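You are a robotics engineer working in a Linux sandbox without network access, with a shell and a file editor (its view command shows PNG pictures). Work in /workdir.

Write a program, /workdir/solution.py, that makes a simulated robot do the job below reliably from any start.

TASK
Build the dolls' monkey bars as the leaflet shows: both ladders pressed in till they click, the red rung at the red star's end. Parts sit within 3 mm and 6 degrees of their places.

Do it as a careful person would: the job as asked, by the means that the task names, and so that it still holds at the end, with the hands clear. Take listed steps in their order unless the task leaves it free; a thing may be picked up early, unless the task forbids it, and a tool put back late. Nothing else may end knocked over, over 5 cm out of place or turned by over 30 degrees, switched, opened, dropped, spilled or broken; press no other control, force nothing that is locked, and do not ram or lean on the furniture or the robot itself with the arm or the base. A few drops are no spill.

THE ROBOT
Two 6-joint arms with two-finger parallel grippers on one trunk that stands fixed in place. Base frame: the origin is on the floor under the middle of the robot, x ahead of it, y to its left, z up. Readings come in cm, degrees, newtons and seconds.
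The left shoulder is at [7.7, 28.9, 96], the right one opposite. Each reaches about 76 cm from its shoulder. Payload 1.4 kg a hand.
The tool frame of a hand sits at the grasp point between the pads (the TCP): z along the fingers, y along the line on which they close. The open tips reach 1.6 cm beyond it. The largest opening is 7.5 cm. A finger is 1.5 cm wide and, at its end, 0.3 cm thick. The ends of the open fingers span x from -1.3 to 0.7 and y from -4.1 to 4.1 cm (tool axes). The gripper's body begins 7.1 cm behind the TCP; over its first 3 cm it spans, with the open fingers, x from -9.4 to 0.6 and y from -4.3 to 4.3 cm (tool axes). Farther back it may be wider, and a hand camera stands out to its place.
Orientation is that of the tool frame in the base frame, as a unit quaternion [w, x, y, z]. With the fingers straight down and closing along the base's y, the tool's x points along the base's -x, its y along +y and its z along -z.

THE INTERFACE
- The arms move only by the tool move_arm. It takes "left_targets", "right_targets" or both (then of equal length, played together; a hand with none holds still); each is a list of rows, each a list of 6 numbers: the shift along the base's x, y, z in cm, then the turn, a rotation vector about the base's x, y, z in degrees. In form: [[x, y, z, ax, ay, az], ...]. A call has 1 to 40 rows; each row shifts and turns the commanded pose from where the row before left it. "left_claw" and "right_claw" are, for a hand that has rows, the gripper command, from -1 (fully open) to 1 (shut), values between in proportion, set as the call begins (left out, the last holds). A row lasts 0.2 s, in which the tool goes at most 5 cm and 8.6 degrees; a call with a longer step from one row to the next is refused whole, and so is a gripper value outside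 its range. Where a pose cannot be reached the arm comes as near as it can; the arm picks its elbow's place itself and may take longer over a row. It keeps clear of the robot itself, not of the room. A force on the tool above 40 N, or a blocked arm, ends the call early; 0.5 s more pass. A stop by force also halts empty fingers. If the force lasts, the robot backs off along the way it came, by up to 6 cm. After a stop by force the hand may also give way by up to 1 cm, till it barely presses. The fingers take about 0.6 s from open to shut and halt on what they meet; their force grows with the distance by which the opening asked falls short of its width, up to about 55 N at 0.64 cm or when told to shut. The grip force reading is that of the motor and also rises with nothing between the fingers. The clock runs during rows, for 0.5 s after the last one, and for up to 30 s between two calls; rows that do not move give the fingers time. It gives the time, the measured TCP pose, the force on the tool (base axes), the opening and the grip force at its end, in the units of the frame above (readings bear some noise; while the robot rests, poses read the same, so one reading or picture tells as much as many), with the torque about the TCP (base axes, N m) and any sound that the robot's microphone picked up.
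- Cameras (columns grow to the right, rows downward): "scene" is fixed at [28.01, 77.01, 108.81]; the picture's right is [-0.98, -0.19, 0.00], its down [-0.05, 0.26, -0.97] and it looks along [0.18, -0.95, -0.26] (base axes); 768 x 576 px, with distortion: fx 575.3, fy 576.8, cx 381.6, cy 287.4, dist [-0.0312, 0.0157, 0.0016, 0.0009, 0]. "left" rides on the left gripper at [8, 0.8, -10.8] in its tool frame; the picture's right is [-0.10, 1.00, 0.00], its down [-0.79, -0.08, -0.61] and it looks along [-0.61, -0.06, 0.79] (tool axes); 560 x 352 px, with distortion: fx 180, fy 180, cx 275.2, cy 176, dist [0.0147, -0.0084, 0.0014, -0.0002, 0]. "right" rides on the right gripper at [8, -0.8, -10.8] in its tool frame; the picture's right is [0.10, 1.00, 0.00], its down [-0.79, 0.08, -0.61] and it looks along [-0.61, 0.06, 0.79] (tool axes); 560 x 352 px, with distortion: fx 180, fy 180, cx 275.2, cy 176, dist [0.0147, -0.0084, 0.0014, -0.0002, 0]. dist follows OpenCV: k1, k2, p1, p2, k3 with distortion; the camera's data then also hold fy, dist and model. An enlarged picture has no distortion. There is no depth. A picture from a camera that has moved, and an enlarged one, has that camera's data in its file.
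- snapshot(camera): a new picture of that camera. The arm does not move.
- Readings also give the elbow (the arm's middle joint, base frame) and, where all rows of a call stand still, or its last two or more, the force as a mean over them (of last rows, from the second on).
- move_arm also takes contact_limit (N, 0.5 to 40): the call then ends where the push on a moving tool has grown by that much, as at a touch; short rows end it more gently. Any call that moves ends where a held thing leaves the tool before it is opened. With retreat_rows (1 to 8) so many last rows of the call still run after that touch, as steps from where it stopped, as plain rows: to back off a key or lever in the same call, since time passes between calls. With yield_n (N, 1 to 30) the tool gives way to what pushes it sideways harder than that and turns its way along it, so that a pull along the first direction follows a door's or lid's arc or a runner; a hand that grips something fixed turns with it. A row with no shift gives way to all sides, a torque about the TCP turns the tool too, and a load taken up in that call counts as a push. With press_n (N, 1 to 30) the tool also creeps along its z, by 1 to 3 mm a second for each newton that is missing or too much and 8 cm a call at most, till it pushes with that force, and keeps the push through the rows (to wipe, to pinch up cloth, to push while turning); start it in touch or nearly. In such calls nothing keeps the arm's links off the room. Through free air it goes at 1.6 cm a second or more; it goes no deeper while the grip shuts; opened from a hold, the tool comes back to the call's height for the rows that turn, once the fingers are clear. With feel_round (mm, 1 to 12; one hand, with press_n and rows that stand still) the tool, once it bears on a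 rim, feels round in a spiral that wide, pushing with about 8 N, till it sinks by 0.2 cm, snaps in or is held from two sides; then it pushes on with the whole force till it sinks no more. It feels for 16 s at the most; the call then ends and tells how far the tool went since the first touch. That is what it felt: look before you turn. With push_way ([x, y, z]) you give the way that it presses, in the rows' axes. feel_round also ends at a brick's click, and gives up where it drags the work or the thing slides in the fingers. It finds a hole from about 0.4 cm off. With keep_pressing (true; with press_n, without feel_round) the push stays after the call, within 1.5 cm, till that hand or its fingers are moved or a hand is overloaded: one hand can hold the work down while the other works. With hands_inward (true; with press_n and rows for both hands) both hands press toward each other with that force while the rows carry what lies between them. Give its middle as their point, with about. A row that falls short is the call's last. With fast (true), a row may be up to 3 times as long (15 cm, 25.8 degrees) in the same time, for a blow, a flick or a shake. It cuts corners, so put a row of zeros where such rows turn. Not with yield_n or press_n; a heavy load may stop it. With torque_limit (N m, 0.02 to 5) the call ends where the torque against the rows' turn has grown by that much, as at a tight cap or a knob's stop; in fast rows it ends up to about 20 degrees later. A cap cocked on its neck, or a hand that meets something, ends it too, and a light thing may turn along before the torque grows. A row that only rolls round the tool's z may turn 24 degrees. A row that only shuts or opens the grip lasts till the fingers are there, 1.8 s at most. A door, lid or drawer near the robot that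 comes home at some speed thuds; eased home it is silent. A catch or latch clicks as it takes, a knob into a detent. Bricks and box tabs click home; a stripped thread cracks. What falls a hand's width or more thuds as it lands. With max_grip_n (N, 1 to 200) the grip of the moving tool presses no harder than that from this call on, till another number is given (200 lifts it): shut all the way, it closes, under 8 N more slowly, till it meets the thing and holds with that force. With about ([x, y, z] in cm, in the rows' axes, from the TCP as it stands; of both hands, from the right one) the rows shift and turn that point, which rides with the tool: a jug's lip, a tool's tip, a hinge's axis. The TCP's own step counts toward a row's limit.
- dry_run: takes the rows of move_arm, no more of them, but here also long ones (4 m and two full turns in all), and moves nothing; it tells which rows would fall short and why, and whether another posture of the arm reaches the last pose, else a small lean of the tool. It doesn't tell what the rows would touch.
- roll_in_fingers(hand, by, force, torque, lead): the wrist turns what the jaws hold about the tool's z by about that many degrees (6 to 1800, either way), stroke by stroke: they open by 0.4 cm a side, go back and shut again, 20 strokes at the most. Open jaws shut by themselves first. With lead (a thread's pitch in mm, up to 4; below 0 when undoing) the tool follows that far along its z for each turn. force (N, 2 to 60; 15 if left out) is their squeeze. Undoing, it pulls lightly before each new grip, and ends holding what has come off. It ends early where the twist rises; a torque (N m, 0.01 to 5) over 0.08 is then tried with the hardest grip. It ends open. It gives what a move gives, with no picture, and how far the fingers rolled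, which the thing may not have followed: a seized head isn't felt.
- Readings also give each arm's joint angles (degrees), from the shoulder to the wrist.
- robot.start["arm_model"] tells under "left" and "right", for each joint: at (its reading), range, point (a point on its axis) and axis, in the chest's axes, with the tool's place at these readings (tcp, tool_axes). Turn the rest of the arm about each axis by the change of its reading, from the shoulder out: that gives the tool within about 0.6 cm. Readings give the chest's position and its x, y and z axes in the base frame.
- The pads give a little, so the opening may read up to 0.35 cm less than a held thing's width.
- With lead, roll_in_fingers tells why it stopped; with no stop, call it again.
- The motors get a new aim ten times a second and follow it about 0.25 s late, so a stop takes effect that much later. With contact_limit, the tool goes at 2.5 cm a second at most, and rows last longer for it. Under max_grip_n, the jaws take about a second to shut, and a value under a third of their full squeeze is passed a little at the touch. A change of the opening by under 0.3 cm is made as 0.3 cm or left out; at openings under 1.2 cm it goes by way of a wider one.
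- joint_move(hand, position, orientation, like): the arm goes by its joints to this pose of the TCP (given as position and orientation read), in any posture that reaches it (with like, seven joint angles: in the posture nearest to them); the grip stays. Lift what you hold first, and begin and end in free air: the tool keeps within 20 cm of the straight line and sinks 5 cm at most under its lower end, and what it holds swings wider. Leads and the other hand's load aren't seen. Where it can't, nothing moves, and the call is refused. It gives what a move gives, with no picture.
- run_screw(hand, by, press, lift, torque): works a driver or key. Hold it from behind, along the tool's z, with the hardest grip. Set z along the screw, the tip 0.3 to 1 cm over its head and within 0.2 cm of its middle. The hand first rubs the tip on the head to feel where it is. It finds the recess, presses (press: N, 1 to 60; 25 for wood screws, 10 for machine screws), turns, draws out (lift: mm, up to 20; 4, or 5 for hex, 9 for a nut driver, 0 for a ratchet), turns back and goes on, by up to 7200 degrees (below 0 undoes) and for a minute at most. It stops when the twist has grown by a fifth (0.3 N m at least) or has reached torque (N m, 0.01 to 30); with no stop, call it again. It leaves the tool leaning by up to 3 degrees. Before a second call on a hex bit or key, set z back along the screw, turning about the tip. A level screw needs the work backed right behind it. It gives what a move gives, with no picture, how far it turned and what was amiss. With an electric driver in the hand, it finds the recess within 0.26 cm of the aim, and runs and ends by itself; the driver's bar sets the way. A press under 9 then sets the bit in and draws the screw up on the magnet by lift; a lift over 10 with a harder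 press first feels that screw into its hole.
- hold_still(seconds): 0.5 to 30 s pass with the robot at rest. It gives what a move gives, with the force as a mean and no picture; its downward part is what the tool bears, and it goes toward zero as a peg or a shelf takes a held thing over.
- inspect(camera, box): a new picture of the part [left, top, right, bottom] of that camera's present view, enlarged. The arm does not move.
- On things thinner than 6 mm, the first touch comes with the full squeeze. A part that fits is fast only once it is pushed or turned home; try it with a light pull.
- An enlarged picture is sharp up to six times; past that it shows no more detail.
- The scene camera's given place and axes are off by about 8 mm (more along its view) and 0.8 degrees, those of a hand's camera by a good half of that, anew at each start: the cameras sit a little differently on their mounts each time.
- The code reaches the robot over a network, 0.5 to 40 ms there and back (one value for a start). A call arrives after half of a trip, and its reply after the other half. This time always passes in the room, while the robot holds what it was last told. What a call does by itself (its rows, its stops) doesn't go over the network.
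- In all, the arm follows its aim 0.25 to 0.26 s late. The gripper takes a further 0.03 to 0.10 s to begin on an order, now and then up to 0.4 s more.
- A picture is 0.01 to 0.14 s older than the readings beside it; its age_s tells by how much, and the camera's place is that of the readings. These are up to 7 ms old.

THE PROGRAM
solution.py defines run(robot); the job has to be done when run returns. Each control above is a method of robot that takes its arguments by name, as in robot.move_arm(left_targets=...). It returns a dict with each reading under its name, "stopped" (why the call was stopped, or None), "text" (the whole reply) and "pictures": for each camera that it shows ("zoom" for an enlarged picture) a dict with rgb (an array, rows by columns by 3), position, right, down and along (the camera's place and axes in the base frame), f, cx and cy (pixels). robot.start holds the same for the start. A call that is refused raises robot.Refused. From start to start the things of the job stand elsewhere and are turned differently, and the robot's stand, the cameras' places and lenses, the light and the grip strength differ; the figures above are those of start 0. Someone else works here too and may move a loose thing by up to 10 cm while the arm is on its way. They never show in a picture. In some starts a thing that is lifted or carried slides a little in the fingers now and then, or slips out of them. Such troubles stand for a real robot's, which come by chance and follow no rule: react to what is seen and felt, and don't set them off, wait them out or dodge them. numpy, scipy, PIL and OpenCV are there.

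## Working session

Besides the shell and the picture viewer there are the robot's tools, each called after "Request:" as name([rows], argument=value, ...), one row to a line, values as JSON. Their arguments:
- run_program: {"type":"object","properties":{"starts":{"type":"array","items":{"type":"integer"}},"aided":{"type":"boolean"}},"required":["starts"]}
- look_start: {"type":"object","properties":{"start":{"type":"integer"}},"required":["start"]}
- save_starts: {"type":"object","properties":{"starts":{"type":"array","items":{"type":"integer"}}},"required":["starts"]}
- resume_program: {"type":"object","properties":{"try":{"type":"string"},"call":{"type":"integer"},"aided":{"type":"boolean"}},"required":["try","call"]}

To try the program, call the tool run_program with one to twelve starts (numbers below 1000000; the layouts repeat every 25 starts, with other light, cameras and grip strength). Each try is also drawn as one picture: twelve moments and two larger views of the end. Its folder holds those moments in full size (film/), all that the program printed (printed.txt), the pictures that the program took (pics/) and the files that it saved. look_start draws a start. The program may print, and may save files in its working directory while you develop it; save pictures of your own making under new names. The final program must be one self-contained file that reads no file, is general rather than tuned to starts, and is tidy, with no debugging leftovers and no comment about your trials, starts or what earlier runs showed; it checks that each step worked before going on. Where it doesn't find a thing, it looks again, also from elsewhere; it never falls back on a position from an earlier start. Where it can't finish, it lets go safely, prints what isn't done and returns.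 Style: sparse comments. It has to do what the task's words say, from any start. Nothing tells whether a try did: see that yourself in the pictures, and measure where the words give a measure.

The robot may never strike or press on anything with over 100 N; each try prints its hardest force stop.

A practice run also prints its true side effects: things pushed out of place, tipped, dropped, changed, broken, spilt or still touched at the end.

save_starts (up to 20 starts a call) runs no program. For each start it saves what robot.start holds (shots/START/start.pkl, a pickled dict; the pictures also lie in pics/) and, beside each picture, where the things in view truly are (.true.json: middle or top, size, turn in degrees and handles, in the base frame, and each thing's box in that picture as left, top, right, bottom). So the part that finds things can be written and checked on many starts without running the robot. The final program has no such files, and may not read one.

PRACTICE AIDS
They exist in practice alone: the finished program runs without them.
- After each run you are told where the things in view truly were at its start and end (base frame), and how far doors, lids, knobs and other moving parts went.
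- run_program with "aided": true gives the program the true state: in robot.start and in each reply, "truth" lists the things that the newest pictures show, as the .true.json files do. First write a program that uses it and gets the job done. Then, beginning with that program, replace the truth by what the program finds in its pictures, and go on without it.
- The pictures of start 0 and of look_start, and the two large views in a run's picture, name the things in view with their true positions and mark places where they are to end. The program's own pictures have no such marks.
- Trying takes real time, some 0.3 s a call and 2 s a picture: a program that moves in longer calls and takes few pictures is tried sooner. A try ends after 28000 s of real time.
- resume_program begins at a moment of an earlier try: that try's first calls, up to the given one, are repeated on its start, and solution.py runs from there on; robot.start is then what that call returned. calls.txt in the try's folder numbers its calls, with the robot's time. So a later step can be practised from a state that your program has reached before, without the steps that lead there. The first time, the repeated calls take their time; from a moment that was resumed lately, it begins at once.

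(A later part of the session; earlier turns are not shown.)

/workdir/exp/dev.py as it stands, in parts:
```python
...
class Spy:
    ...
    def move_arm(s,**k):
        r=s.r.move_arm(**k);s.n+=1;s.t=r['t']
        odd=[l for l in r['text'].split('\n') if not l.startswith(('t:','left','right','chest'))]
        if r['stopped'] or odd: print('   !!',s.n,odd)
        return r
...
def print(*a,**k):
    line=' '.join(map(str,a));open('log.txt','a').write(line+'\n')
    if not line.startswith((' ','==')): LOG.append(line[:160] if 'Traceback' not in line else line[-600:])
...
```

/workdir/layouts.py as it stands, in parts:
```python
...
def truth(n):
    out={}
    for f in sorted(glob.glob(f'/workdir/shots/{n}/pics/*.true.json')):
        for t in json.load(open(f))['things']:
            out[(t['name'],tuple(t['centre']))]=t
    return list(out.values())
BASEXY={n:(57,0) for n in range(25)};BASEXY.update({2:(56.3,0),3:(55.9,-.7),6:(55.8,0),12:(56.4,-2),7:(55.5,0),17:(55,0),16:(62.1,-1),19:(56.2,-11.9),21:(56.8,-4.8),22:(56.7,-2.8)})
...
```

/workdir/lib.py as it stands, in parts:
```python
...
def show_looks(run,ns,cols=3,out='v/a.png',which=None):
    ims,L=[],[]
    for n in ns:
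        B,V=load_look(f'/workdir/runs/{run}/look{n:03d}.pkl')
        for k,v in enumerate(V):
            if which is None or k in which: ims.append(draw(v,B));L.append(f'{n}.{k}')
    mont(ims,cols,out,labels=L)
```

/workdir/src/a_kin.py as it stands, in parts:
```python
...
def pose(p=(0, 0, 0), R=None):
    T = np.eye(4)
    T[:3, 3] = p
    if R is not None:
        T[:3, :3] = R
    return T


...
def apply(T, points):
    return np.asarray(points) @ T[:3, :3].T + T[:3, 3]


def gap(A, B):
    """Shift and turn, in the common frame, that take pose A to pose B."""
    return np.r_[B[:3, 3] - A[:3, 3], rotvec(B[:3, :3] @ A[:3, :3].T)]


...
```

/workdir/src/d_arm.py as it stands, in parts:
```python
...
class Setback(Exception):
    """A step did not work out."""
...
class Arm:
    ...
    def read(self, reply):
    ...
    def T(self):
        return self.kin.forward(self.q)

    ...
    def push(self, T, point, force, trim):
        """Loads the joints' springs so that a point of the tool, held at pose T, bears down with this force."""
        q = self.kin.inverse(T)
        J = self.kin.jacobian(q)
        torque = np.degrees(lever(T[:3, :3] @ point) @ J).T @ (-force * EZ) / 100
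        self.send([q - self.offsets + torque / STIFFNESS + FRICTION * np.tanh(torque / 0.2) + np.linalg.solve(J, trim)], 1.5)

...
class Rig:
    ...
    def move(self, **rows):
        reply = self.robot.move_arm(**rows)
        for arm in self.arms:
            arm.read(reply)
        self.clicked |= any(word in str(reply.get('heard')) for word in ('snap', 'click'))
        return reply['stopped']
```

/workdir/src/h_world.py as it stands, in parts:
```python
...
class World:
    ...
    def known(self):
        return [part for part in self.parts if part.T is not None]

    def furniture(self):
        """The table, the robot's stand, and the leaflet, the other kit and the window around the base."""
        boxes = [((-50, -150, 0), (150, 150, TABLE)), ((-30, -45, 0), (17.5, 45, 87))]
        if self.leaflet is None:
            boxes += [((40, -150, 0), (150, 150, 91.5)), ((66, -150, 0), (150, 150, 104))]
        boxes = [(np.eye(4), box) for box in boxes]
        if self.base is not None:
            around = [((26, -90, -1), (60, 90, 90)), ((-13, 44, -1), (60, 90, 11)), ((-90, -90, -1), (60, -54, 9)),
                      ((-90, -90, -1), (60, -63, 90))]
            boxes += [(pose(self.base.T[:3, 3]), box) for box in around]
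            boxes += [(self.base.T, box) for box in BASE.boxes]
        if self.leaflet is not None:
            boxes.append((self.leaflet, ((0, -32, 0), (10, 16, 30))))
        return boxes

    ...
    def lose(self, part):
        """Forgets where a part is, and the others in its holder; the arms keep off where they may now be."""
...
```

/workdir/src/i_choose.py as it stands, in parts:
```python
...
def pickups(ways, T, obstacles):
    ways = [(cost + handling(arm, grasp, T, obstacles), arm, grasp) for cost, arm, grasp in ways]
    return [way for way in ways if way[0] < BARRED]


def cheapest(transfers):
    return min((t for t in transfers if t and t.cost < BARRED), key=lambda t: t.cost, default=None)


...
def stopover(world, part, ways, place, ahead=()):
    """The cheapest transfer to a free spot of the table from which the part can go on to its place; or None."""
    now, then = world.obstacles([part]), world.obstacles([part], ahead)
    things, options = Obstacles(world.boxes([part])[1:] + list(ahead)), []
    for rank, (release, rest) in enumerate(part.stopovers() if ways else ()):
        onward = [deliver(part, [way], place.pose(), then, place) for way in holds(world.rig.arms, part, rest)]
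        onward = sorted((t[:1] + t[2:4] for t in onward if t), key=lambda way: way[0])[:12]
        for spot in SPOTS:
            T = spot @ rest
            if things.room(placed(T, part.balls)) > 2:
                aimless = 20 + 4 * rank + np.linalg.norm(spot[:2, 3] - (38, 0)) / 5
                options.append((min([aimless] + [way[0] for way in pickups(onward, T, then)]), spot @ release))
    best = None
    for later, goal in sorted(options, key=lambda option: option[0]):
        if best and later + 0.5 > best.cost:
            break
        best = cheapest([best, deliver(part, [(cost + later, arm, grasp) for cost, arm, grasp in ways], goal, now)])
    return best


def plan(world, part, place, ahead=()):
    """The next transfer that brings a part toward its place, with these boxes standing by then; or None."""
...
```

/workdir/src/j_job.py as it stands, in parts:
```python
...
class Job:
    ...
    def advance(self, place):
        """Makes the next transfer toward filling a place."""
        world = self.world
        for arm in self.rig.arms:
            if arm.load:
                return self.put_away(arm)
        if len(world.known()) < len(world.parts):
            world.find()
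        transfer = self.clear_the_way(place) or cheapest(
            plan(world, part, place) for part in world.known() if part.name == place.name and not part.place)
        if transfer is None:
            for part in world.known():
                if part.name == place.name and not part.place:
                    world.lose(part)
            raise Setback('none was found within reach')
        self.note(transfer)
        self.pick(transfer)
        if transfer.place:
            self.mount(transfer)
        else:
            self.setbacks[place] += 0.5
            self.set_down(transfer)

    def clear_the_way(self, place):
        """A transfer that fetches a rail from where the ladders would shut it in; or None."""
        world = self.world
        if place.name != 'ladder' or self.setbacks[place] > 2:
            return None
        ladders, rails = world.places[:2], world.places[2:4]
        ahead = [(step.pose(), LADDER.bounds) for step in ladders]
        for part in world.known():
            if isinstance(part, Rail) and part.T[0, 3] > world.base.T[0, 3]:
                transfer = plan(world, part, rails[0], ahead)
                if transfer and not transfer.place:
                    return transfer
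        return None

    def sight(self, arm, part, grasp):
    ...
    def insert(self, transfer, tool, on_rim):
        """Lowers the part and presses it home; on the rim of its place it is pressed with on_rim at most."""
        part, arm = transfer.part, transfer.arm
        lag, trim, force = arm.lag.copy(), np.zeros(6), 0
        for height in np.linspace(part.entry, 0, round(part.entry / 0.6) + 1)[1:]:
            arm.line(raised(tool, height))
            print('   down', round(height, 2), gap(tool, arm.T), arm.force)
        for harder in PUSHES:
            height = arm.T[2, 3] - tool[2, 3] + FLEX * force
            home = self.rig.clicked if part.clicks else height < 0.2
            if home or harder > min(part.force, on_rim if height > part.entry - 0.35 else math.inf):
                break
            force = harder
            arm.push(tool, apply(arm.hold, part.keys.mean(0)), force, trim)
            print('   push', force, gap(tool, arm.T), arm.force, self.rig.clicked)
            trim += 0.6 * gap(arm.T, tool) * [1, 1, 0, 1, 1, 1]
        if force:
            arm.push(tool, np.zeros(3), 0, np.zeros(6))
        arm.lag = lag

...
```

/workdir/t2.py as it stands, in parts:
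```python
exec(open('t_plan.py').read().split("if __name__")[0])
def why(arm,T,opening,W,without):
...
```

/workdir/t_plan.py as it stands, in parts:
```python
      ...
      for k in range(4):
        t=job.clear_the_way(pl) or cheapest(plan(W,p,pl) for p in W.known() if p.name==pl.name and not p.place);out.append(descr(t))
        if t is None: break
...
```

View /workdir/start0/pics/000_scene.png

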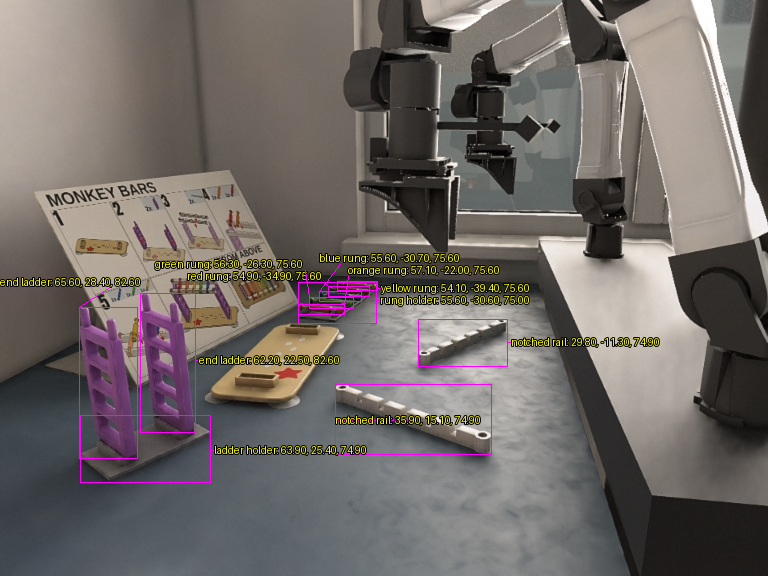

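```bash
cd /workdir && cat layouts.py mont.py mk.sh && ls runs && python3 -c "
exec(open('lib.py').read())
from layouts import truth,BASEXY
for n in range(25):
    print(n,BASEXY[n],' '.join(f\"{t['name'].split()[-1][:3]}({t['centre'][0]:.0f},{t['centre'][1]:.0f},{t['yaw']:.0f})\" for t in truth(n) if 'rail' in t['name'] or 'ladder' in t['name'] or 'yellow' in t['name']))
"
```

```text
import json,glob,numpy as np,cv2
def truth(n):
    out={}
    for f in sorted(glob.glob(f'/workdir/shots/{n}/pics/*.true.json')):
        for t in json.load(open(f))['things']:
            out[(t['name'],tuple(t['centre']))]=t
    return list(out.values())
BASEXY={n:(57,0) for n in range(25)};BASEXY.update({2:(56.3,0),3:(55.9,-.7),6:(55.8,0),12:(56.4,-2),7:(55.5,0),17:(55,0),16:(62.1,-1),19:(56.2,-11.9),21:(56.8,-4.8),22:(56.7,-2.8)})
if __name__=='__main__':
    from mont import mont
    ims=[]
    S=3.4
    for n in range(25):
        im=np.full((int(66*S),int(100*S),3),40,np.uint8)
        def P(p): return (int((48-p[1])*S),int((82-p[0])*S))
        def box(c,s,yaw,col):
            a=np.radians(yaw);R=np.array([[np.cos(a),-np.sin(a)],[np.sin(a),np.cos(a)]])
            pts=[P(np.array(c[:2])+R@(np.array(k)*s[:2]/2)) for k in ((1,1),(1,-1),(-1,-1),(-1,1))]
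            cv2.fillConvexPoly(im,np.array(pts),col)
        box(BASEXY[n],np.array([11.6,28]),0,(100,170,200))
        T=truth(n)
        for t in sorted(T,key=lambda t:'holder' not in t['name']):
            col={'notched':(255,255,255),'end':(200,60,160),'red':(0,0,255),'orange':(0,130,255),'yellow':(0,255,255),'green':(0,200,0),'blue':(255,80,0)}.get(t['name'].split()[0],(110,110,110))
            box(t['centre'],np.array(t['size']),t['yaw'],col)
        for s in(-1,1): cv2.circle(im,P((7.7,28.9*s)),int(50*S),(80,80,80),1)
        ims.append(im)
    mont(ims,5,'v/a.png')
import sys, cv2, numpy as np
def mont(files, cols, out, scale=1.0, labels=None):
    ims=[cv2.imread(f) if isinstance(f,str) else f for f in files]
    ims=[cv2.resize(i,None,fx=scale,fy=scale,interpolation=cv2.INTER_AREA if scale<1 else cv2.INTER_CUBIC) for i in ims]
    h=max(i.shape[0] for i in ims); w=max(i.shape[1] for i in ims)
    rows=(len(ims)+cols-1)//cols
    M=np.zeros((rows*h,cols*w,3),np.uint8)
    for k,i in enumerate(ims):
        r,c=divmod(k,cols); M[r*h:r*h+i.shape[0],c*w:c*w+i.shape[1]]=i
        t=labels[k] if labels else (files[k][-28:] if isinstance(files[k],str) else str(k))
        cv2.putText(M,t,(c*w+3,r*h+14),cv2.FONT_HERSHEY_SIMPLEX,0.45,(0,255,255),1)
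    cv2.imwrite(out,M)
if __name__=='__main__':
    mont(sys.argv[4:],int(sys.argv[1]),sys.argv[2],float(sys.argv[3]))
#!/bin/bash
cd /workdir; cat src/[a-z]_*.py $@ > solution.py; python3 -m py_compile solution.py
003_start1
004_start8
005_start0
006_start3
006_start4
007_start3
008_start0
009_start0
009_start1
010_start1
011_start1
012_start0
012_start1
013_start0
013_start1
014_start12
014_start16
014_start19
014_start2
014_start21
014_start22
014_start3
014_start6
015_start0
016_start0
017_start0
0 (57, 0) rai(36,15,-27) rai(30,-11,-125) run(54,-39,-100) lad(66,28,-120) lad(62,22,-120) hol(64,25,-120)
1 (57, 0) rai(51,17,74) rai(38,-7,15) run(50,-36,-77) lad(67,29,-114) lad(64,23,-114)
2 (56.3, 0) rai(48,6,-108) rai(67,8,-90) run(56,-34,-60) lad(51,28,-95) lad(50,22,-95) hol(50,25,-95)
3 (55.9, -0.7) rai(38,22,9) rai(65,-9,-89) run(47,-38,-103) lad(55,30,-60) lad(58,24,-60) hol(57,27,-60)
4 (57, 0) rai(44,20,-60) rai(35,-12,-42) run(51,-38,-114) lad(70,29,-70) lad(72,22,-70)
5 (57, 0) rai(44,15,93) rai(39,-4,-174) run(50,-27,-68) lad(55,31,-91) lad(55,24,-91) hol(55,28,-91)
6 (55.8, 0) rai(68,28,-116) rai(29,10,85) run(44,-27,-85) lad(47,27,-79) lad(48,20,-79) hol(48,23,-79)
7 (55.5, 0) rai(40,7,155) rai(65,-11,80) run(50,-41,-92) lad(62,27,-103) lad(60,20,-103)
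8 (57, 0) rai(30,-2,88) rai(44,5,119) run(53,-45,-89) lad(57,26,-118) lad(54,20,-118) hol(56,24,-118)
9 (57, 0) rai(38,9,169) rai(43,-8,111) run(50,-42,-99) lad(60,27,-118) lad(57,21,-118) hol(59,24,-118)
10 (57, 0) rai(39,15,-23) rai(33,-8,11) run(47,-39,-112) lad(55,33,-113) lad(53,26,-113) hol(54,30,-113)
11 (57, 0) rai(41,18,85) rai(40,-5,155) run(55,-38,-95) lad(58,33,-86) lad(59,26,-86)
12 (56.4, -2) rai(37,17,-128) rai(42,-18,106) run(54,-41,-95) lad(57,29,-127) lad(53,23,-127) hol(55,26,-127)
13 (57, 0) rai(45,14,111) rai(34,-8,-4) run(44,-36,-112) lad(55,30,-80) lad(57,24,-80) hol(56,27,-80)
14 (57, 0) rai(31,4,-9) rai(40,-12,97) run(57,-36,-91) lad(51,30,-84) lad(52,23,-84) hol(51,26,-84)
15 (57, 0) rai(38,17,-131) rai(38,-5,-75) run(50,-39,-109) lad(60,27,-81) lad(61,20,-81) hol(61,24,-81)
16 (62.1, -1) rai(45,5,-152) rai(69,-7,-91) run(52,-28,-85) lad(53,25,-118) lad(50,19,-118) hol(52,22,-118)
17 (55, 0) rai(30,4,-124) rai(64,-10,-100) run(47,-40,-102) lad(63,31,-76) lad(64,24,-76)
18 (57, 0) rai(38,-3,46) rai(32,17,-53) run(40,-35,-128) lad(58,30,-118) lad(54,24,-118) hol(56,27,-118)
19 (56.2, -11.9) rai(37,3,-101) rai(40,-25,-121) run(56,-46,-86) lad(56,14,-88) lad(56,7,-88)
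20 (57, 0) rai(39,16,-52) rai(36,-10,-29) run(51,-36,-118) lad(56,33,-83) lad(56,26,-83) hol(56,30,-83)
21 (56.8, -4.8) rai(39,-9,17) rai(38,-20,12) run(51,-47,-94) lad(71,19,-86) lad(72,12,-86)
22 (56.7, -2.8) rai(63,4,-86) rai(41,8,-174) run(56,-43,-73) lad(52,23,-105) lad(50,16,-105) hol(51,19,-105)
23 (57, 0) rai(43,-2,60) rai(42,21,174) run(46,-39,-71) lad(68,30,-122) lad(64,25,-122)
24 (57, 0) rai(43,15,99) rai(38,-12,106) run(51,-36,-88) lad(73,25,-122) lad(70,20,-122)
```

```bash
cd /workdir && python3 - <<'E'
import re
def sub(f,a,b,n=1):
    s=open(f).read(); assert s.count(a)>=1,(f,a); open(f,'w').write(s.replace(a,b) if n==0 else s.replace(a,b,n))
J='src/j_job.py'
sub(J,"""        transfer = self.clear_the_way(place) or cheapest(
            plan(world, part, place) for part in world.known() if part.name == place.name and not part.place)
        if transfer is None:
            for part in world.known():
                if part.name == place.name and not part.place:
                    world.lose(part)
            raise Setback('none was found within reach')
""","""        transfer = self.choose(place)
        if transfer is None:
            for part in world.loose(place.name):
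                world.lose(part)
            raise Setback('none was found within reach')
""")
sub(J,'''    def clear_the_way(self, place):
        """A transfer that fetches a rail from where the ladders would shut it in; or None."""
        world = self.world
        if place.name != 'ladder' or self.setbacks[place] > 2:
            return None
        ladders, rails = world.places[:2], world.places[2:4]
        ahead = [(step.pose(), LADDER.bounds) for step in ladders]
        for part in world.known():
            if isinstance(part, Rail) and part.T[0, 3] > world.base.T[0, 3]:
                transfer = plan(world, part, rails[0], ahead)
                if transfer and not transfer.place:
                    return transfer
        return None
''','''    def choose(self, place):
        """The next transfer, or None. A rail behind the base is fetched before the build shuts it in."""
        world = self.world
        for rail in world.loose('rail') if self.setbacks[place] < 3 else ():
            if rail.T[0, 3] > world.base.T[0, 3]:
                ahead = [(step.pose(), LADDER.bounds) for step in world.places[:2] if not step.part]
                transfer = plan(world, rail, place if place.name == 'rail' else world.places[2], ahead)
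                if transfer and transfer.place in (None, place):
                    return transfer
        return cheapest(plan(world, part, place) for part in world.loose(place.name))
''')
sub('src/h_world.py','''    def furniture(self):''','''    def loose(self, name):
        return [part for part in self.known() if part.name == name and not part.place]

    def furniture(self):''')
sub('src/i_choose.py','''                aimless = 20 + 4 * rank + np.linalg.norm(spot[:2, 3] - (38, 0)) / 5
                options.append((min([aimless] + [way[0] for way in pickups(onward, T, then)]), spot @ release))''',
'''                aside = np.linalg.norm(spot[:2, 3] - (38, 0)) / 50
                later = min([20 + 4 * rank + 10 * aside] + [way[0] for way in pickups(onward, T, then)])
                options.append((later + aside, spot @ release))''')
sub(J,'''            arm.push(tool, apply(arm.hold, part.keys.mean(0)), force, trim)
            print('   push', force, gap(tool, arm.T), arm.force, self.rig.clicked)
''','''            try:
                arm.push(tool, apply(arm.hold, part.keys.mean(0)), force, trim)
            except Setback:
                break
            print('   push', force, gap(tool, arm.T), arm.force, self.rig.clicked)
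''')
sub('src/d_arm.py','''        reply = self.robot.move_arm(**rows)
''','''        try:
            reply = self.robot.move_arm(**rows)
        except self.robot.Refused as refusal:
            return str(refusal)
''')
sub('t_plan.py',"job.clear_the_way(pl) or cheapest(plan(W,p,pl) for p in W.known() if p.name==pl.name and not p.place)","job.choose(pl)")
E
./mk.sh exp/dev.py && time python3 t_plan.py 22 2 3 16
```

```text
22 0 l0.8 l62z8|l0.7 l55z10|r0.9 l48|l0.2 l44|r1.1 l51|r0.6 l47|r0.3 l42|r0.2 l36|r0.2 l36
2 1 l2.4 l44 VIA rail [38.  0.] 60|l0.9 l55z10|l0.7 l55z10|l0.2 l48|r0.2 l40|r1.7 l51|r0.7 l47|r0.4 l42|r0.3 l42|r0.2 l36
3 1 r2.2 l40 VIA rail [38.  0.] 30|l0.0 l70z8|l0.2 l62z8|l0.2 l48|l0.2 l40|r1.2 l51|r0.6 l47|r0.3 l42|r0.3 l36|r0.2 l36
16 9 r4.8 l51 VIA rail [33.  6.] 15|l0.8 l70z10|l0.7 l55z10|r1.0 l51|l0.2 l48|r5.4 l42 VIA red rung [38.  0.] 0|l1.1 l47|l1.1 l51|r1.2 l51|r0.7 l47|r0.6 l47
real	0m12.353s
user	0m12.204s
sys	0m0.086s
```

Request:
run_program(starts=[1,2,4,6])

```text
start 1: the program ran to its end; ended at 531 s after 563 calls; force stops 0; side effects: none; picture: runs/018_start1/film.png
truly, at the start (base frame, cm): notched rail middle [51.3, 16.6, 74.9], turned 74.0 degrees; notched rail middle [38.2, -6.9, 74.9], turned 15.0 degrees; red rung middle [49.0, -31.7, 75.6], turned -77.0 degrees; orange rung middle [46.1, -18.9, 75.6], turned -77.0 degrees; yellow rung middle [50.0, -36.1, 75.6], turned -77.0 degrees; green rung middle [47.0, -23.2, 75.6], turned -77.0 degrees; blue rung middle [48.0, -27.5, 75.6], turned -77.0 degrees; end ladder middle [67.1, 29.2, 82.6], turned -114.0 degrees; end ladder middle [64.4, 23.0, 82.6], turned -114.0 degrees; rung holder middle [48.0, -27.4, 75.0], turned -77.0 degrees
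truly, at the end (base frame, cm): notched rail middle [59.8, 0.0, 90.1], turned 90.0 degrees; notched rail middle [53.8, 0.0, 90.1], turned -90.0 degrees; red rung middle [56.9, 6.7, 90.4], turned -90.0 degrees; orange rung middle [56.8, 3.4, 90.4], turned -90.0 degrees; yellow rung middle [56.8, 0.0, 90.4], turned -90.0 degrees; green rung middle [56.8, -3.5, 90.4], turned -90.0 degrees; blue rung middle [56.8, -6.8, 90.4], turned -90.0 degrees; end ladder middle [56.8, -10.2, 83.2], turned -90.0 degrees; end ladder middle [56.8, 10.2, 83.2], turned -90.0 degrees; rung holder middle [48.0, -27.4, 75.0], turned -77.0 degrees; tower roof middle [50.3, 53.5, 76.9], turned -93.0 degrees; tower post middle [62.0, 50.0, 79.2], turned -90.0 degrees
Done.
time 530

start 2: the program ran to its end; ended at 562 s after 577 calls; force stops 0; side effects: none; picture: runs/018_start2/film.png
truly, at the start (base frame, cm): notched rail middle [47.9, 5.9, 74.9], turned -108.0 degrees; notched rail middle [67.1, 8.4, 74.9], turned -90.0 degrees; red rung middle [53.3, -30.2, 75.6], turned -60.0 degrees; orange rung middle [46.9, -18.9, 75.6], turned -60.0 degrees; yellow rung middle [55.5, -34.2, 75.6], turned -60.0 degrees; green rung middle [49.0, -22.7, 75.6], turned -60.0 degrees; blue rung middle [51.2, -26.5, 75.6], turned -60.0 degrees; end ladder middle [50.7, 28.4, 82.6], turned -95.0 degrees; end ladder middle [50.1, 21.7, 82.6], turned -95.0 degrees; rung holder middle [51.2, -26.5, 75.0], turned -60.0 degrees; tower roof middle [50.3, 53.5, 76.9], turned -93.0 degrees; ladder holder middle [50.4, 25.1, 74.9], turned -95.0 degrees; tower post middle [62.0, 50.0, 79.2], turned -90.0 degrees; tower post middle [62.0, 56.0, 79.2], turned -90.0 degrees; tower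 post middle [67.6, 50.0, 79.2], turned -90.0 degrees
truly, at the end (base frame, cm): notched rail middle [59.8, 0.0, 90.1], turned -90.0 degrees; notched rail middle [53.8, 0.1, 90.1], turned -90.0 degrees; red rung middle [56.8, 6.9, 90.4], turned -91.0 degrees; orange rung middle [56.9, 3.4, 90.4], turned -91.0 degrees; yellow rung middle [56.8, 0.1, 90.4], turned -90.0 degrees; green rung middle [56.8, -3.4, 90.4], turned -90.0 degrees; blue rung middle [56.7, -6.8, 90.4], turned -90.0 degrees; end ladder middle [56.8, 10.2, 83.2], turned -90.0 degrees; end ladder middle [56.8, -10.2, 83.2], turned -90.0 degrees; ladder holder middle [50.2, 25.1, 74.9], turned -95.0 degrees; rung holder middle [51.3, -26.6, 75.0], turned -61.0 degrees; tower roof middle [50.3, 53.5, 76.9], turned -93.0 degrees; tower post middle [62.0, 50.0, 79.2], turned -90.0 degrees
Done.
time 543

start 4: the program ran to its end; ended at 237 s after 352 calls; force stops 0; side effects: mb ladder0 is still touched; picture: runs/018_start4/film.png
truly, at the start (base frame, cm): notched rail middle [44.0, 19.6, 74.9], turned -60.0 degrees; notched rail middle [34.7, -11.8, 74.9], turned -42.0 degrees; red rung middle [52.9, -34.4, 75.6], turned -114.0 degrees; orange rung middle [58.1, -22.4, 75.6], turned -114.0 degrees; yellow rung middle [51.1, -38.5, 75.6], turned -114.0 degrees; green rung middle [56.4, -26.5, 75.6], turned -114.0 degrees; blue rung middle [54.6, -30.5, 75.6], turned -114.0 degrees; end ladder middle [70.1, 28.8, 82.6], turned -70.0 degrees; end ladder middle [72.4, 22.5, 82.6], turned -70.0 degrees; rung holder middle [54.6, -30.4, 75.0], turned -114.0 degrees
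truly, at the end (base frame, cm): notched rail middle [44.0, 19.6, 74.9], turned -60.0 degrees; notched rail middle [34.7, -11.8, 74.9], turned -42.0 degrees; red rung middle [52.9, -34.4, 75.6], turned -114.0 degrees; orange rung middle [58.1, -22.4, 75.6], turned -114.0 degrees; yellow rung middle [51.1, -38.5, 75.6], turned -114.0 degrees; green rung middle [56.4, -26.5, 75.6], turned -114.0 degrees; blue rung middle [54.6, -30.5, 75.6], turned -114.0 degrees; end ladder middle [25.8, 36.2, 101.4], turned -90.0 degrees; end ladder middle [71.2, 19.1, 82.5], turned -85.0 degrees; rung holder middle [54.6, -30.4, 75.0], turned -114.0 degrees; tower roof middle [50.3, 53.5, 76.9], turned -93.0 degrees; tower post middle [62.0, 50.0, 79.2], turned -90.0 degrees
ladder: the ladder has been moved
ladder: the ladder has been moved
ladder: the held ladder was not seen
ladder: no free spot for the ladder
ladder: no free spot for the ladder
ladder: no free spot for the ladder
ladder: no free spot for the ladder
ladder: no free spot for the ladder
Not done: ladder, ladder, rail, rail, red rung, orange rung, yellow rung, green rung, blue rung
time 308

start 6: the program ran to its end; ended at 592 s after 582 calls; force stops 0; side effects: none; picture: runs/018_start6/film.png
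truly, at the start (base frame, cm): notched rail middle [68.3, 28.1, 74.9], turned -116.0 degrees; notched rail middle [28.8, 10.0, 74.9], turned 85.0 degrees; red rung middle [43.7, -22.1, 75.6], turned -85.0 degrees; orange rung middle [42.6, -9.0, 75.6], turned -85.0 degrees; yellow rung middle [44.1, -26.6, 75.6], turned -85.0 degrees; green rung middle [43.0, -13.4, 75.6], turned -85.0 degrees; blue rung middle [43.4, -17.8, 75.6], turned -85.0 degrees; end ladder middle [47.0, 26.7, 82.6], turned -79.0 degrees; end ladder middle [48.4, 20.0, 82.6], turned -79.0 degrees; rung holder middle [43.4, -17.7, 75.0], turned -85.0 degrees; ladder holder middle [47.7, 23.3, 74.9], turned -79.0 degrees
truly, at the end (base frame, cm): notched rail middle [59.8, 0.0, 90.1], turned -90.0 degrees; notched rail middle [53.9, 0.0, 90.1], turned -90.0 degrees; red rung middle [56.9, 6.8, 90.4], turned -90.0 degrees; orange rung middle [56.9, 3.4, 90.4], turned -90.0 degrees; yellow rung middle [56.8, 0.0, 90.4], turned -90.0 degrees; green rung middle [56.9, -3.4, 90.4], turned -90.0 degrees; blue rung middle [56.9, -6.8, 90.4], turned -90.0 degrees; end ladder middle [56.8, 10.2, 83.2], turned -90.0 degrees; end ladder middle [56.8, -10.2, 83.2], turned -90.0 degrees; rung holder middle [43.4, -17.9, 75.0], turned -85.0 degrees; ladder holder middle [47.6, 23.0, 74.9], turned -79.0 degrees; tower roof middle [50.3, 53.5, 76.9], turned -93.0 degrees; tower post middle [62.0, 50.0, 79.2], turned -90.0 degrees
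Done.
time 552
```

```bash
cd /workdir && cat runs/018_start4/log.txt | cut -c1-200
```

```text
   try ladder [73.71 21.72 74.63] 20 0 2 0.71 320
   try ladder [73.79 21.75 74.34] 19 0 2 0.71 318
   try ladder [72.45 31.54 74.56] 28 92 2 0.08 47
   try ladder [80.49 17.56 74.51] -149 90 2 0.07 46
   try ladder [74.08 29.28 74.61] 42 0 2 0.28 153
   try ladder [74.3  29.32 73.98] 42 0 2 0.27 143
   try ladder [74.02 22.8  74.55] 85 89 2 0.06 27
   try ladder [89.65 21.71 74.62] -99 91 2 0.08 41
   try ladder [71.43 28.61 74.51] 11 0 2 0.58 357
   try ladder [71.72 28.76 74.07] 11 0 2 0.57 351
   try ladder [72.07 29.62 74.55] 119 90 2 0.08 38
   try ladder [85.98 37.94 74.62] -57 89 2 0.07 35
   try ladder [59.84 26.34 74.64] 11 0 2 0.14 94
   try ladder [60.09 26.38 74.04] 11 0 2 0.12 76
   try ladder [74.   27.97 74.53] 111 89 2 0.1 50
   try ladder [89.03 33.51 74.59] -70 90 2 0.08 32
   try ladder [80.22 36.06 74.71] 60 1 2 0.11 69
   try ladder [80.18 36.23 74.02] 64 0 2 0.1 67
   try ladder [75.18 33.65 74.57] 35 90 2 0.08 44
   try ladder [84.41 20.35 74.68] -142 88 2 0.1 55
   try ladder [80.42 27.67 74.66] 64 0 2 0.25 166
   try ladder [80.58 27.73 73.83] 64 0 2 0.28 186
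   try ladder [72.14 28.72 74.6 ] 143 91 2 0.06 30
   try ladder [81.98 40.6  74.58] -40 90 2 0.04 21
   try ladder [72.34 31.55 74.55] 29 90 2 0.06 29
   try ladder [80.07 17.81 74.63] -148 89 2 0.07 34
   try ladder [74.14 29.31 74.57] 42 0 2 0.28 151
   try ladder [74.27 29.33 73.96] 42 0 2 0.28 151
   try ladder [74.34 22.91 74.7 ] 85 89 2 0.06 19
   try ladder [89.52 22.04 74.63] -98 89 2 0.05 15
   try ladder [71.37 28.61 74.52] 11 0 2 0.59 364
   try ladder [71.58 28.73 74.15] 11 0 2 0.59 362
   try ladder [72.55 29.41 74.57] 121 90 2 0.06 25
   try ladder [86.32 37.45 74.63] -60 91 2 0.06 25
   try ladder [60.2  26.41 74.71] 11 0 2 0.14 89
   try ladder [60.16 26.42 74.04] 11 0 2 0.12 82
   try ladder [73.91 27.96 74.49] 111 90 2 0.08 32
   try ladder [89.1  33.66 74.64] -69 89 2 0.08 27
   try ladder [80.28 36.12 74.75] 60 1 2 0.08 49
   try ladder [80.   36.16 74.06] 66 1 2 0.06 41
   try ladder [75.17 33.58 74.57] 35 90 2 0.05 23
   try ladder [84.49 20.43 74.7 ] -142 88 2 0.08 37
   try ladder [80.51 27.76 74.71] 62 1 2 0.14 70
   try ladder [80.73 27.78 73.82] 60 1 2 0.17 81
   try ladder [72.13 28.75 74.59] 143 91 2 0.06 32
   try ladder [81.93 40.56 74.56] -40 90 2 0.04 23
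   try rail [44.83 19.07 74.85] 119 1 2 0.97 680
   try rail [ 35.35 -12.94  74.81] 139 3 1 0.44 103
   try rail [ 35.4  -12.87  74.82] 139 177 1 0.38 90
   try rail [ 35.27 -12.85  74.85] 141 89 1 0.33 80
   try rail [ 35.21 -12.83  74.89] 140 91 1 0.4 96
   try rail [52.99 -4.81 75.  ] 94 4 2 0.08 32
   try rail [53.16 -4.71 74.89] 95 176 2 0.05 29
   try rail [53.02 -4.5  74.79] 94 90 2 0.13 64
   try rail [53.01 -4.62 74.82] 95 91 2 0.07 39
   try rail [53.3  -6.77 74.78] 89 1 2 0.07 28
   try rail [53.65 -6.28 74.93] 87 179 2 0.07 36
   try rail [52.68 -6.59 74.83] 92 90 2 0.19 107
   try rail [53.02 -6.49 74.76] 92 90 2 0.12 69
   try rail [54.46  2.44 75.02] 92 1 2 0.04 13
   try rail [54.53  2.34 75.25] 92 179 2 0.06 32
   try rail [52.55  2.08 74.79] 89 89 2 0.26 185
   try rail [53.19  2.07 74.9 ] 91 90 2 0.01 4
   try rail [62.7   1.68 74.9 ] 91 0 2 0.13 33
   try rail [62.65  1.71 74.93] 92 179 2 0.14 46
   try rail [62.54  1.79 74.94] 91 90 2 0.09 20
   try rail [62.88  1.65 74.91] 91 90 2 0.14 42
   try red rung [ 52.82 -34.69  75.85] 155 1 2 0.9 197
   try orange rung [ 58.52 -23.08  75.58] 155 1 2 0.65 116
   try orange rung [ 59.04 -24.13  74.59] 155 2 2 0.45 82
   try orange rung [ 58.37 -22.98  75.75] 155 0 2 0.69 123
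   try orange rung [ 56.2  -22.34  75.58] 144 1 2 0.23 44
   try orange rung [58.2  -9.7  74.61] 35 0 1 0.0 0
   try orange rung [56.56 -9.31 75.85] 0 1 2 0.18 31
   try orange rung [57.45 -8.96 75.62] 17 2 1 0.22 20
   try orange rung [59.11 11.88 74.61] 15 0 2 0.08 1
   try orange rung [56.97 11.3  76.02] -1 0 2 0.25 45
   try orange rung [57.79 11.95 75.62] -1 0 2 0.15 24
   try orange rung [ 76.62 -22.84  74.71] 171 1 2 0.34 43
   try orange rung [ 74.95 -22.45  75.78] 2 2 2 0.27 37
   try orange rung [ 76.49 -25.49  74.68] 140 2 2 0.22 27
   try yellow rung [ 50.86 -38.69  75.95] 155 1 2 0.91 216
   try green rung [ 56.51 -27.    75.71] 156 0 2 0.81 153
   try blue rung [ 54.6  -30.87  75.82] 155 1 2 0.87 181
   try rail [53.51 -4.63 74.9 ] 94 1 2 0.09 32
   try rail [53.52 -4.62 74.86] 94 179 2 0.06 30
   try rail [53.26 -4.52 74.85] 95 90 2 0.17 65
   try rail [53.21 -4.52 74.83] 94 90 2 0.1 48
   try rail [53.08 -6.18 74.91] 92 1 1 0.08 17
   try rail [53.07 -6.13 74.96] 92 180 1 0.07 19
   try rail [52.82 -6.78 74.89] 92 89 1 0.22 63
   try rail [52.91 -6.51 74.85] 91 91 1 0.14 37
   try rail [53.66  2.13 75.15] 94 2 2 0.05 19
   try rail [53.6   2.1  75.19] 94 178 2 0.04 22
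   try rail [52.69  2.08 74.69] 88 90 2 0.34 196
   try rail [52.81  2.18 74.79] 88 91 2 0.15 79
   try rail [62.82  1.58 74.89] 89 1 2 0.1 35
   try rail [62.94  1.91 74.84] 89 179 2 0.09 44
   try rail [62.48  1.35 74.99] 89 90 2 0.1 30
   try rail [62.86  1.35 75.04] 90 90 2 0.1 43
   try rail [ 35.04 -12.61  75.  ] 139 3 2 0.7 454
   try rail [ 34.93 -12.11  74.89] 137 180 2 0.85 557
   try rail [ 35.17 -12.32  74.87] 138 88 2 0.38 281
   try rail [ 35.01 -12.64  74.94] 139 91 2 0.43 280
== t121 c183 ladder left cost 0.0 [-0.8   0.    7.67] lean 70 w 1.2 spin 0 from [71.37 28.61 82.47] 
  1 sight ladder s0.74/173 d [-0.98 -0.03  1.23 -1.43 13.16 -1.41] cams 0.74/173
ladder: the ladder has been moved
   try ladder [73.41 21.71 74.6 ] 20 0 2 0.7 293
   try ladder [73.6  20.99 74.54] 40 5 2 0.37 181
   try ladder [73.69 21.03 74.15] 40 5 2 0.37 183
   try ladder [72.33 32.14 74.58] 21 89 2 0.08 49
   try ladder [78.83 18.12 74.63] -154 90 2 0.07 44
   try ladder [71.77 27.64 74.67] 33 0 2 0.41 194
   try ladder [71.99 27.69 74.21] 33 0 2 0.4 188
   try ladder [73.19 31.88 74.62] 100 90 2 0.2 88
   try ladder [89.1  34.61 74.62] -80 90 2 0.21 89
   try ladder [76.02 29.23 74.65] 9 1 2 0.48 273
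   try ladder [75.95 29.21 74.23] 9 1 2 0.5 283
   try ladder [76.35 33.16 74.53] 32 91 2 0.1 59
   try ladder [84.35 19.34 74.63] -148 90 2 0.12 66
   try ladder [64.83 20.49 74.7 ] 36 0 2 0.28 136
   try ladder [64.63 20.4  74.04] 36 0 2 0.26 126
   try ladder [73.77 23.79 74.63] 85 90 2 0.09 40
   try ladder [89.56 21.97 74.56] -99 91 2 0.08 40
   try ladder [82.14 30.08 74.51] 7 1 2 0.38 184
   try ladder [82.01 30.03 73.88] 7 1 2 0.4 194
   try ladder [72.07 27.04 74.5 ] 137 88 2 0.15 81
   try ladder [83.16 39.18 74.65] -43 91 2 0.14 76
   try ladder [65.2  14.26 74.64] 43 0 1 0.34 69
   try ladder [65.02 14.58 74.05] 41 3 1 0.27 58
   try ladder [75.34 20.7  74.62] 177 89 2 0.08 48
   try ladder [76.53 36.44 74.6 ] -5 89 2 0.06 38
   try ladder [70.51 28.48 75.48] 11 11 2 0.44 266
   try ladder [74.01 20.89 74.6 ] 37 0 2 0.44 144
   try ladder [74.3  20.98 74.12] 37 0 2 0.42 136
   try ladder [72.29 32.06 74.54] 22 90 2 0.07 35
   try ladder [78.7  17.88 74.59] -154 89 2 0.05 27
   try ladder [71.82 27.65 74.66] 33 0 2 0.4 191
   try ladder [71.88 27.64 74.26] 33 0 2 0.42 197
   try ladder [73.12 31.87 74.62] 100 90 2 0.2 77
   try ladder [89.31 34.6  74.66] -80 91 2 0.21 86
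   try ladder [76.01 29.21 74.66] 9 1 2 0.49 255
   try ladder [76.17 29.25 74.27] 9 1 2 0.51 258
   try ladder [76.44 33.03 74.58] 30 90 2 0.05 23
   try ladder [84.5  19.52 74.64] -147 90 2 0.08 34
   try ladder [64.79 20.48 74.81] 36 0 2 0.29 143
   try ladder [64.79 20.47 74.06] 36 1 2 0.27 133
   try ladder [73.77 23.86 74.73] 85 88 2 0.05 16
   try ladder [89.32 22.58 74.65] -95 89 2 0.04 13
   try ladder [81.8  29.8  74.61] -3 1 2 0.25 91
   try ladder [81.8  29.78 73.9 ] -3 1 2 0.29 99
   try ladder [72.31 27.24 74.61] 137 89 2 0.13 65
   try ladder [83.15 39.18 74.66] -43 92 2 0.13 68
   try ladder [65.12 14.18 74.64] 43 0 1 0.3 60
   try ladder [64.98 14.57 74.06] 41 3 1 0.26 56
   try ladder [75.16 20.48 74.69] 178 90 2 0.05 27
   try ladder [76.05 36.54 74.55] -4 91 2 0.05 23
   try ladder [70.52 28.6  75.49] 11 8 2 0.35 213
   try ladder [72.69 32.8  74.53] 18 90 2 0.1 62
   try ladder [77.71 17.6  74.73] -159 89 2 0.08 50
   try ladder [72.04 26.83 74.7 ] 48 0 2 0.47 208
   try ladder [72.22 26.91 74.09] 47 0 2 0.42 187
   try ladder [73.74 25.43 74.56] 96 91 2 0.08 27
   try ladder [89.44 28.25 74.67] -81 89 2 0.09 29
   try ladder [80.94 27.87 74.7 ] 55 0 1 0.18 31
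   try ladder [81.26 27.54 74.  ] 54 0 1 0.03 4
   try ladder [74.04 31.31 74.58] 78 91 2 0.08 34
   try ladder [90.01 28.16 74.54] -102 91 2 0.08 38
   try ladder [67.52 22.88 74.74] 42 2 1 0.32 70
   try ladder [67.42 22.8  74.  ] 43 0 1 0.24 52
   try ladder [73.98 22.19 74.6 ] 85 90 1 0.0 0
   try ladder [89.82 20.81 74.6 ] -95 90 1 0.0 0
   try ladder [64.22 20.99 74.85] 6 1 2 0.16 96
   try ladder [64.31 21.37 74.11] 3 2 2 0.14 82
   try ladder [71.79 26.85 74.68] 143 91 1 0.47 87
   try ladder [80.99 39.38 74.53] -37 87 1 0.39 72
   try ladder [71.97 22.44 74.62] 157 2 1 0.35 120
   try ladder [71.27 21.64 73.98] 160 0 1 0.31 106
   try ladder [73.85 20.05 74.48] 174 92 2 0.07 39
   try ladder [75.28 36.59 74.7 ] -5 90 2 0.06 33
   try ladder [70.31 28.65 75.78] 11 13 1 0.88 114
== t153 c271 ladder left cost 0.0 [-0.8   0.    7.67] lean 57 w 1.2 spin 0 from [72.07 28.88 83.53] 
  2 sight ladder s0.70/171 d [ 0.23  0.02 -0.03 -0.3  -0.88 -0.09] cams 0.70/171
  3 sight ladder s0.79/199 d [  1.51  -1.11  -0.62   1.57 -13.59  -5.12] cams 0.79/199
ladder: the ladder has been moved
   try ladder [72.2  28.53 74.89] 11 0 2 0.58 369
   try ladder [73.57 28.53 74.72] 23 0 2 0.27 123
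   try ladder [73.44 28.48 73.94] 22 0 2 0.29 131
   try ladder [73.39 31.08 74.61] 105 89 2 0.12 53
   try ladder [88.28 34.7  74.57] -80 90 2 0.19 79
   try ladder [75.42 22.56 74.59] 39 2 2 0.17 54
   try ladder [75.51 22.65 73.95] 39 3 2 0.21 57
   try ladder [76.53 32.82 74.57] 30 90 2 0.06 25
   try ladder [84.52 19.46 74.63] -147 89 2 0.07 30
   try ladder [64.83 20.51 74.83] 36 0 2 0.29 145
   try ladder [64.78 20.46 74.06] 36 0 2 0.26 129
   try ladder [75.59 32.22 74.53] 48 89 2 0.06 24
   try ladder [88.04 21.86 74.62] -128 90 2 0.06 24
   try ladder [81.54 30.33 74.7 ] 8 1 2 0.35 131
   try ladder [81.77 30.25 73.85] 8 1 2 0.4 148
   try ladder [72.83 27.64 74.61] 137 90 2 0.12 59
   try ladder [83.52 39.32 74.64] -43 92 2 0.13 63
   try ladder [64.56 26.86 74.74] 11 2 2 0.29 191
   try ladder [64.65 26.83 74.06] 12 3 2 0.29 185
   try ladder [72.31 32.   74.56] 22 90 2 0.07 35
   try ladder [79.   18.05 74.58] -153 90 2 0.04 22
   try ladder [70.03 21.09 75.02] 157 0 2 0.3 161
   try ladder [69.77 21.17 74.2 ] 164 1 2 0.29 145
   try ladder [77.8  21.43 74.55] 159 91 2 0.07 25
   try ladder [82.74 36.64 74.56] -19 88 2 0.07 29
== t170 c309 ladder left cost 0.0 [-0.8   0.    7.67] lean 70 w 1.2 spin 0 from [72.15 28.53 82.84] 
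  4 sight ladder s0.68/167 d [ 0.57  0.32  0.04  0.07  0.59 -0.55] cams 0.68/167
  5 sight ladder s0.75/188 d [ 0.37 -1.24  0.47  0.83 -5.63 -4.74] cams 0.75/188
   closed 1.09 [ 0.18  0.11  0.22 -0.63 -0.49  0.05]
  6 lifted ladder s0.94/127 d [ 0.42 -0.19  0.16  2.2  -0.98 -1.07] cams 0.94/127
  7 aim ladder s0.71/472 d [ 0.12  0.11 -1.25 -0.38  5.3   1.79] off [-1.38  0.32  3.71 -1.41  0.28  3.23] cams 0.75/462 0.78/750
  8 aim ladder s0.50/377 d [0. 0. 0. 0. 0. 0.] off [-0.15  0.05  1.86 -0.15  0.07  1.83] cams 0.59/376 0.72/708
ladder: the held ladder was not seen
ladder: no free spot for the ladder
ladder: no free spot for the ladder
ladder: no free spot for the ladder
ladder: no free spot for the ladder
ladder: no free spot for the ladder
Not done: ladder, ladder, rail, rail, red rung, orange rung, yellow rung, green rung, blue rung
time 308
```

View /workdir/runs/018_start4/film.png

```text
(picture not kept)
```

```bash
cd /workdir && python3 -c "
exec(open('lib.py').read())
show_looks('018_start4',[1,3,5,6,7,8],3)
"; ls runs/018_start4 | head -30
```

```text
calls.txt
film
film.png
log.txt
look001.pkl
look002.pkl
look003.pkl
look004.pkl
look005.pkl
look006.pkl
look007.pkl
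look008.pkl
pics
printed.txt
solution.py
```

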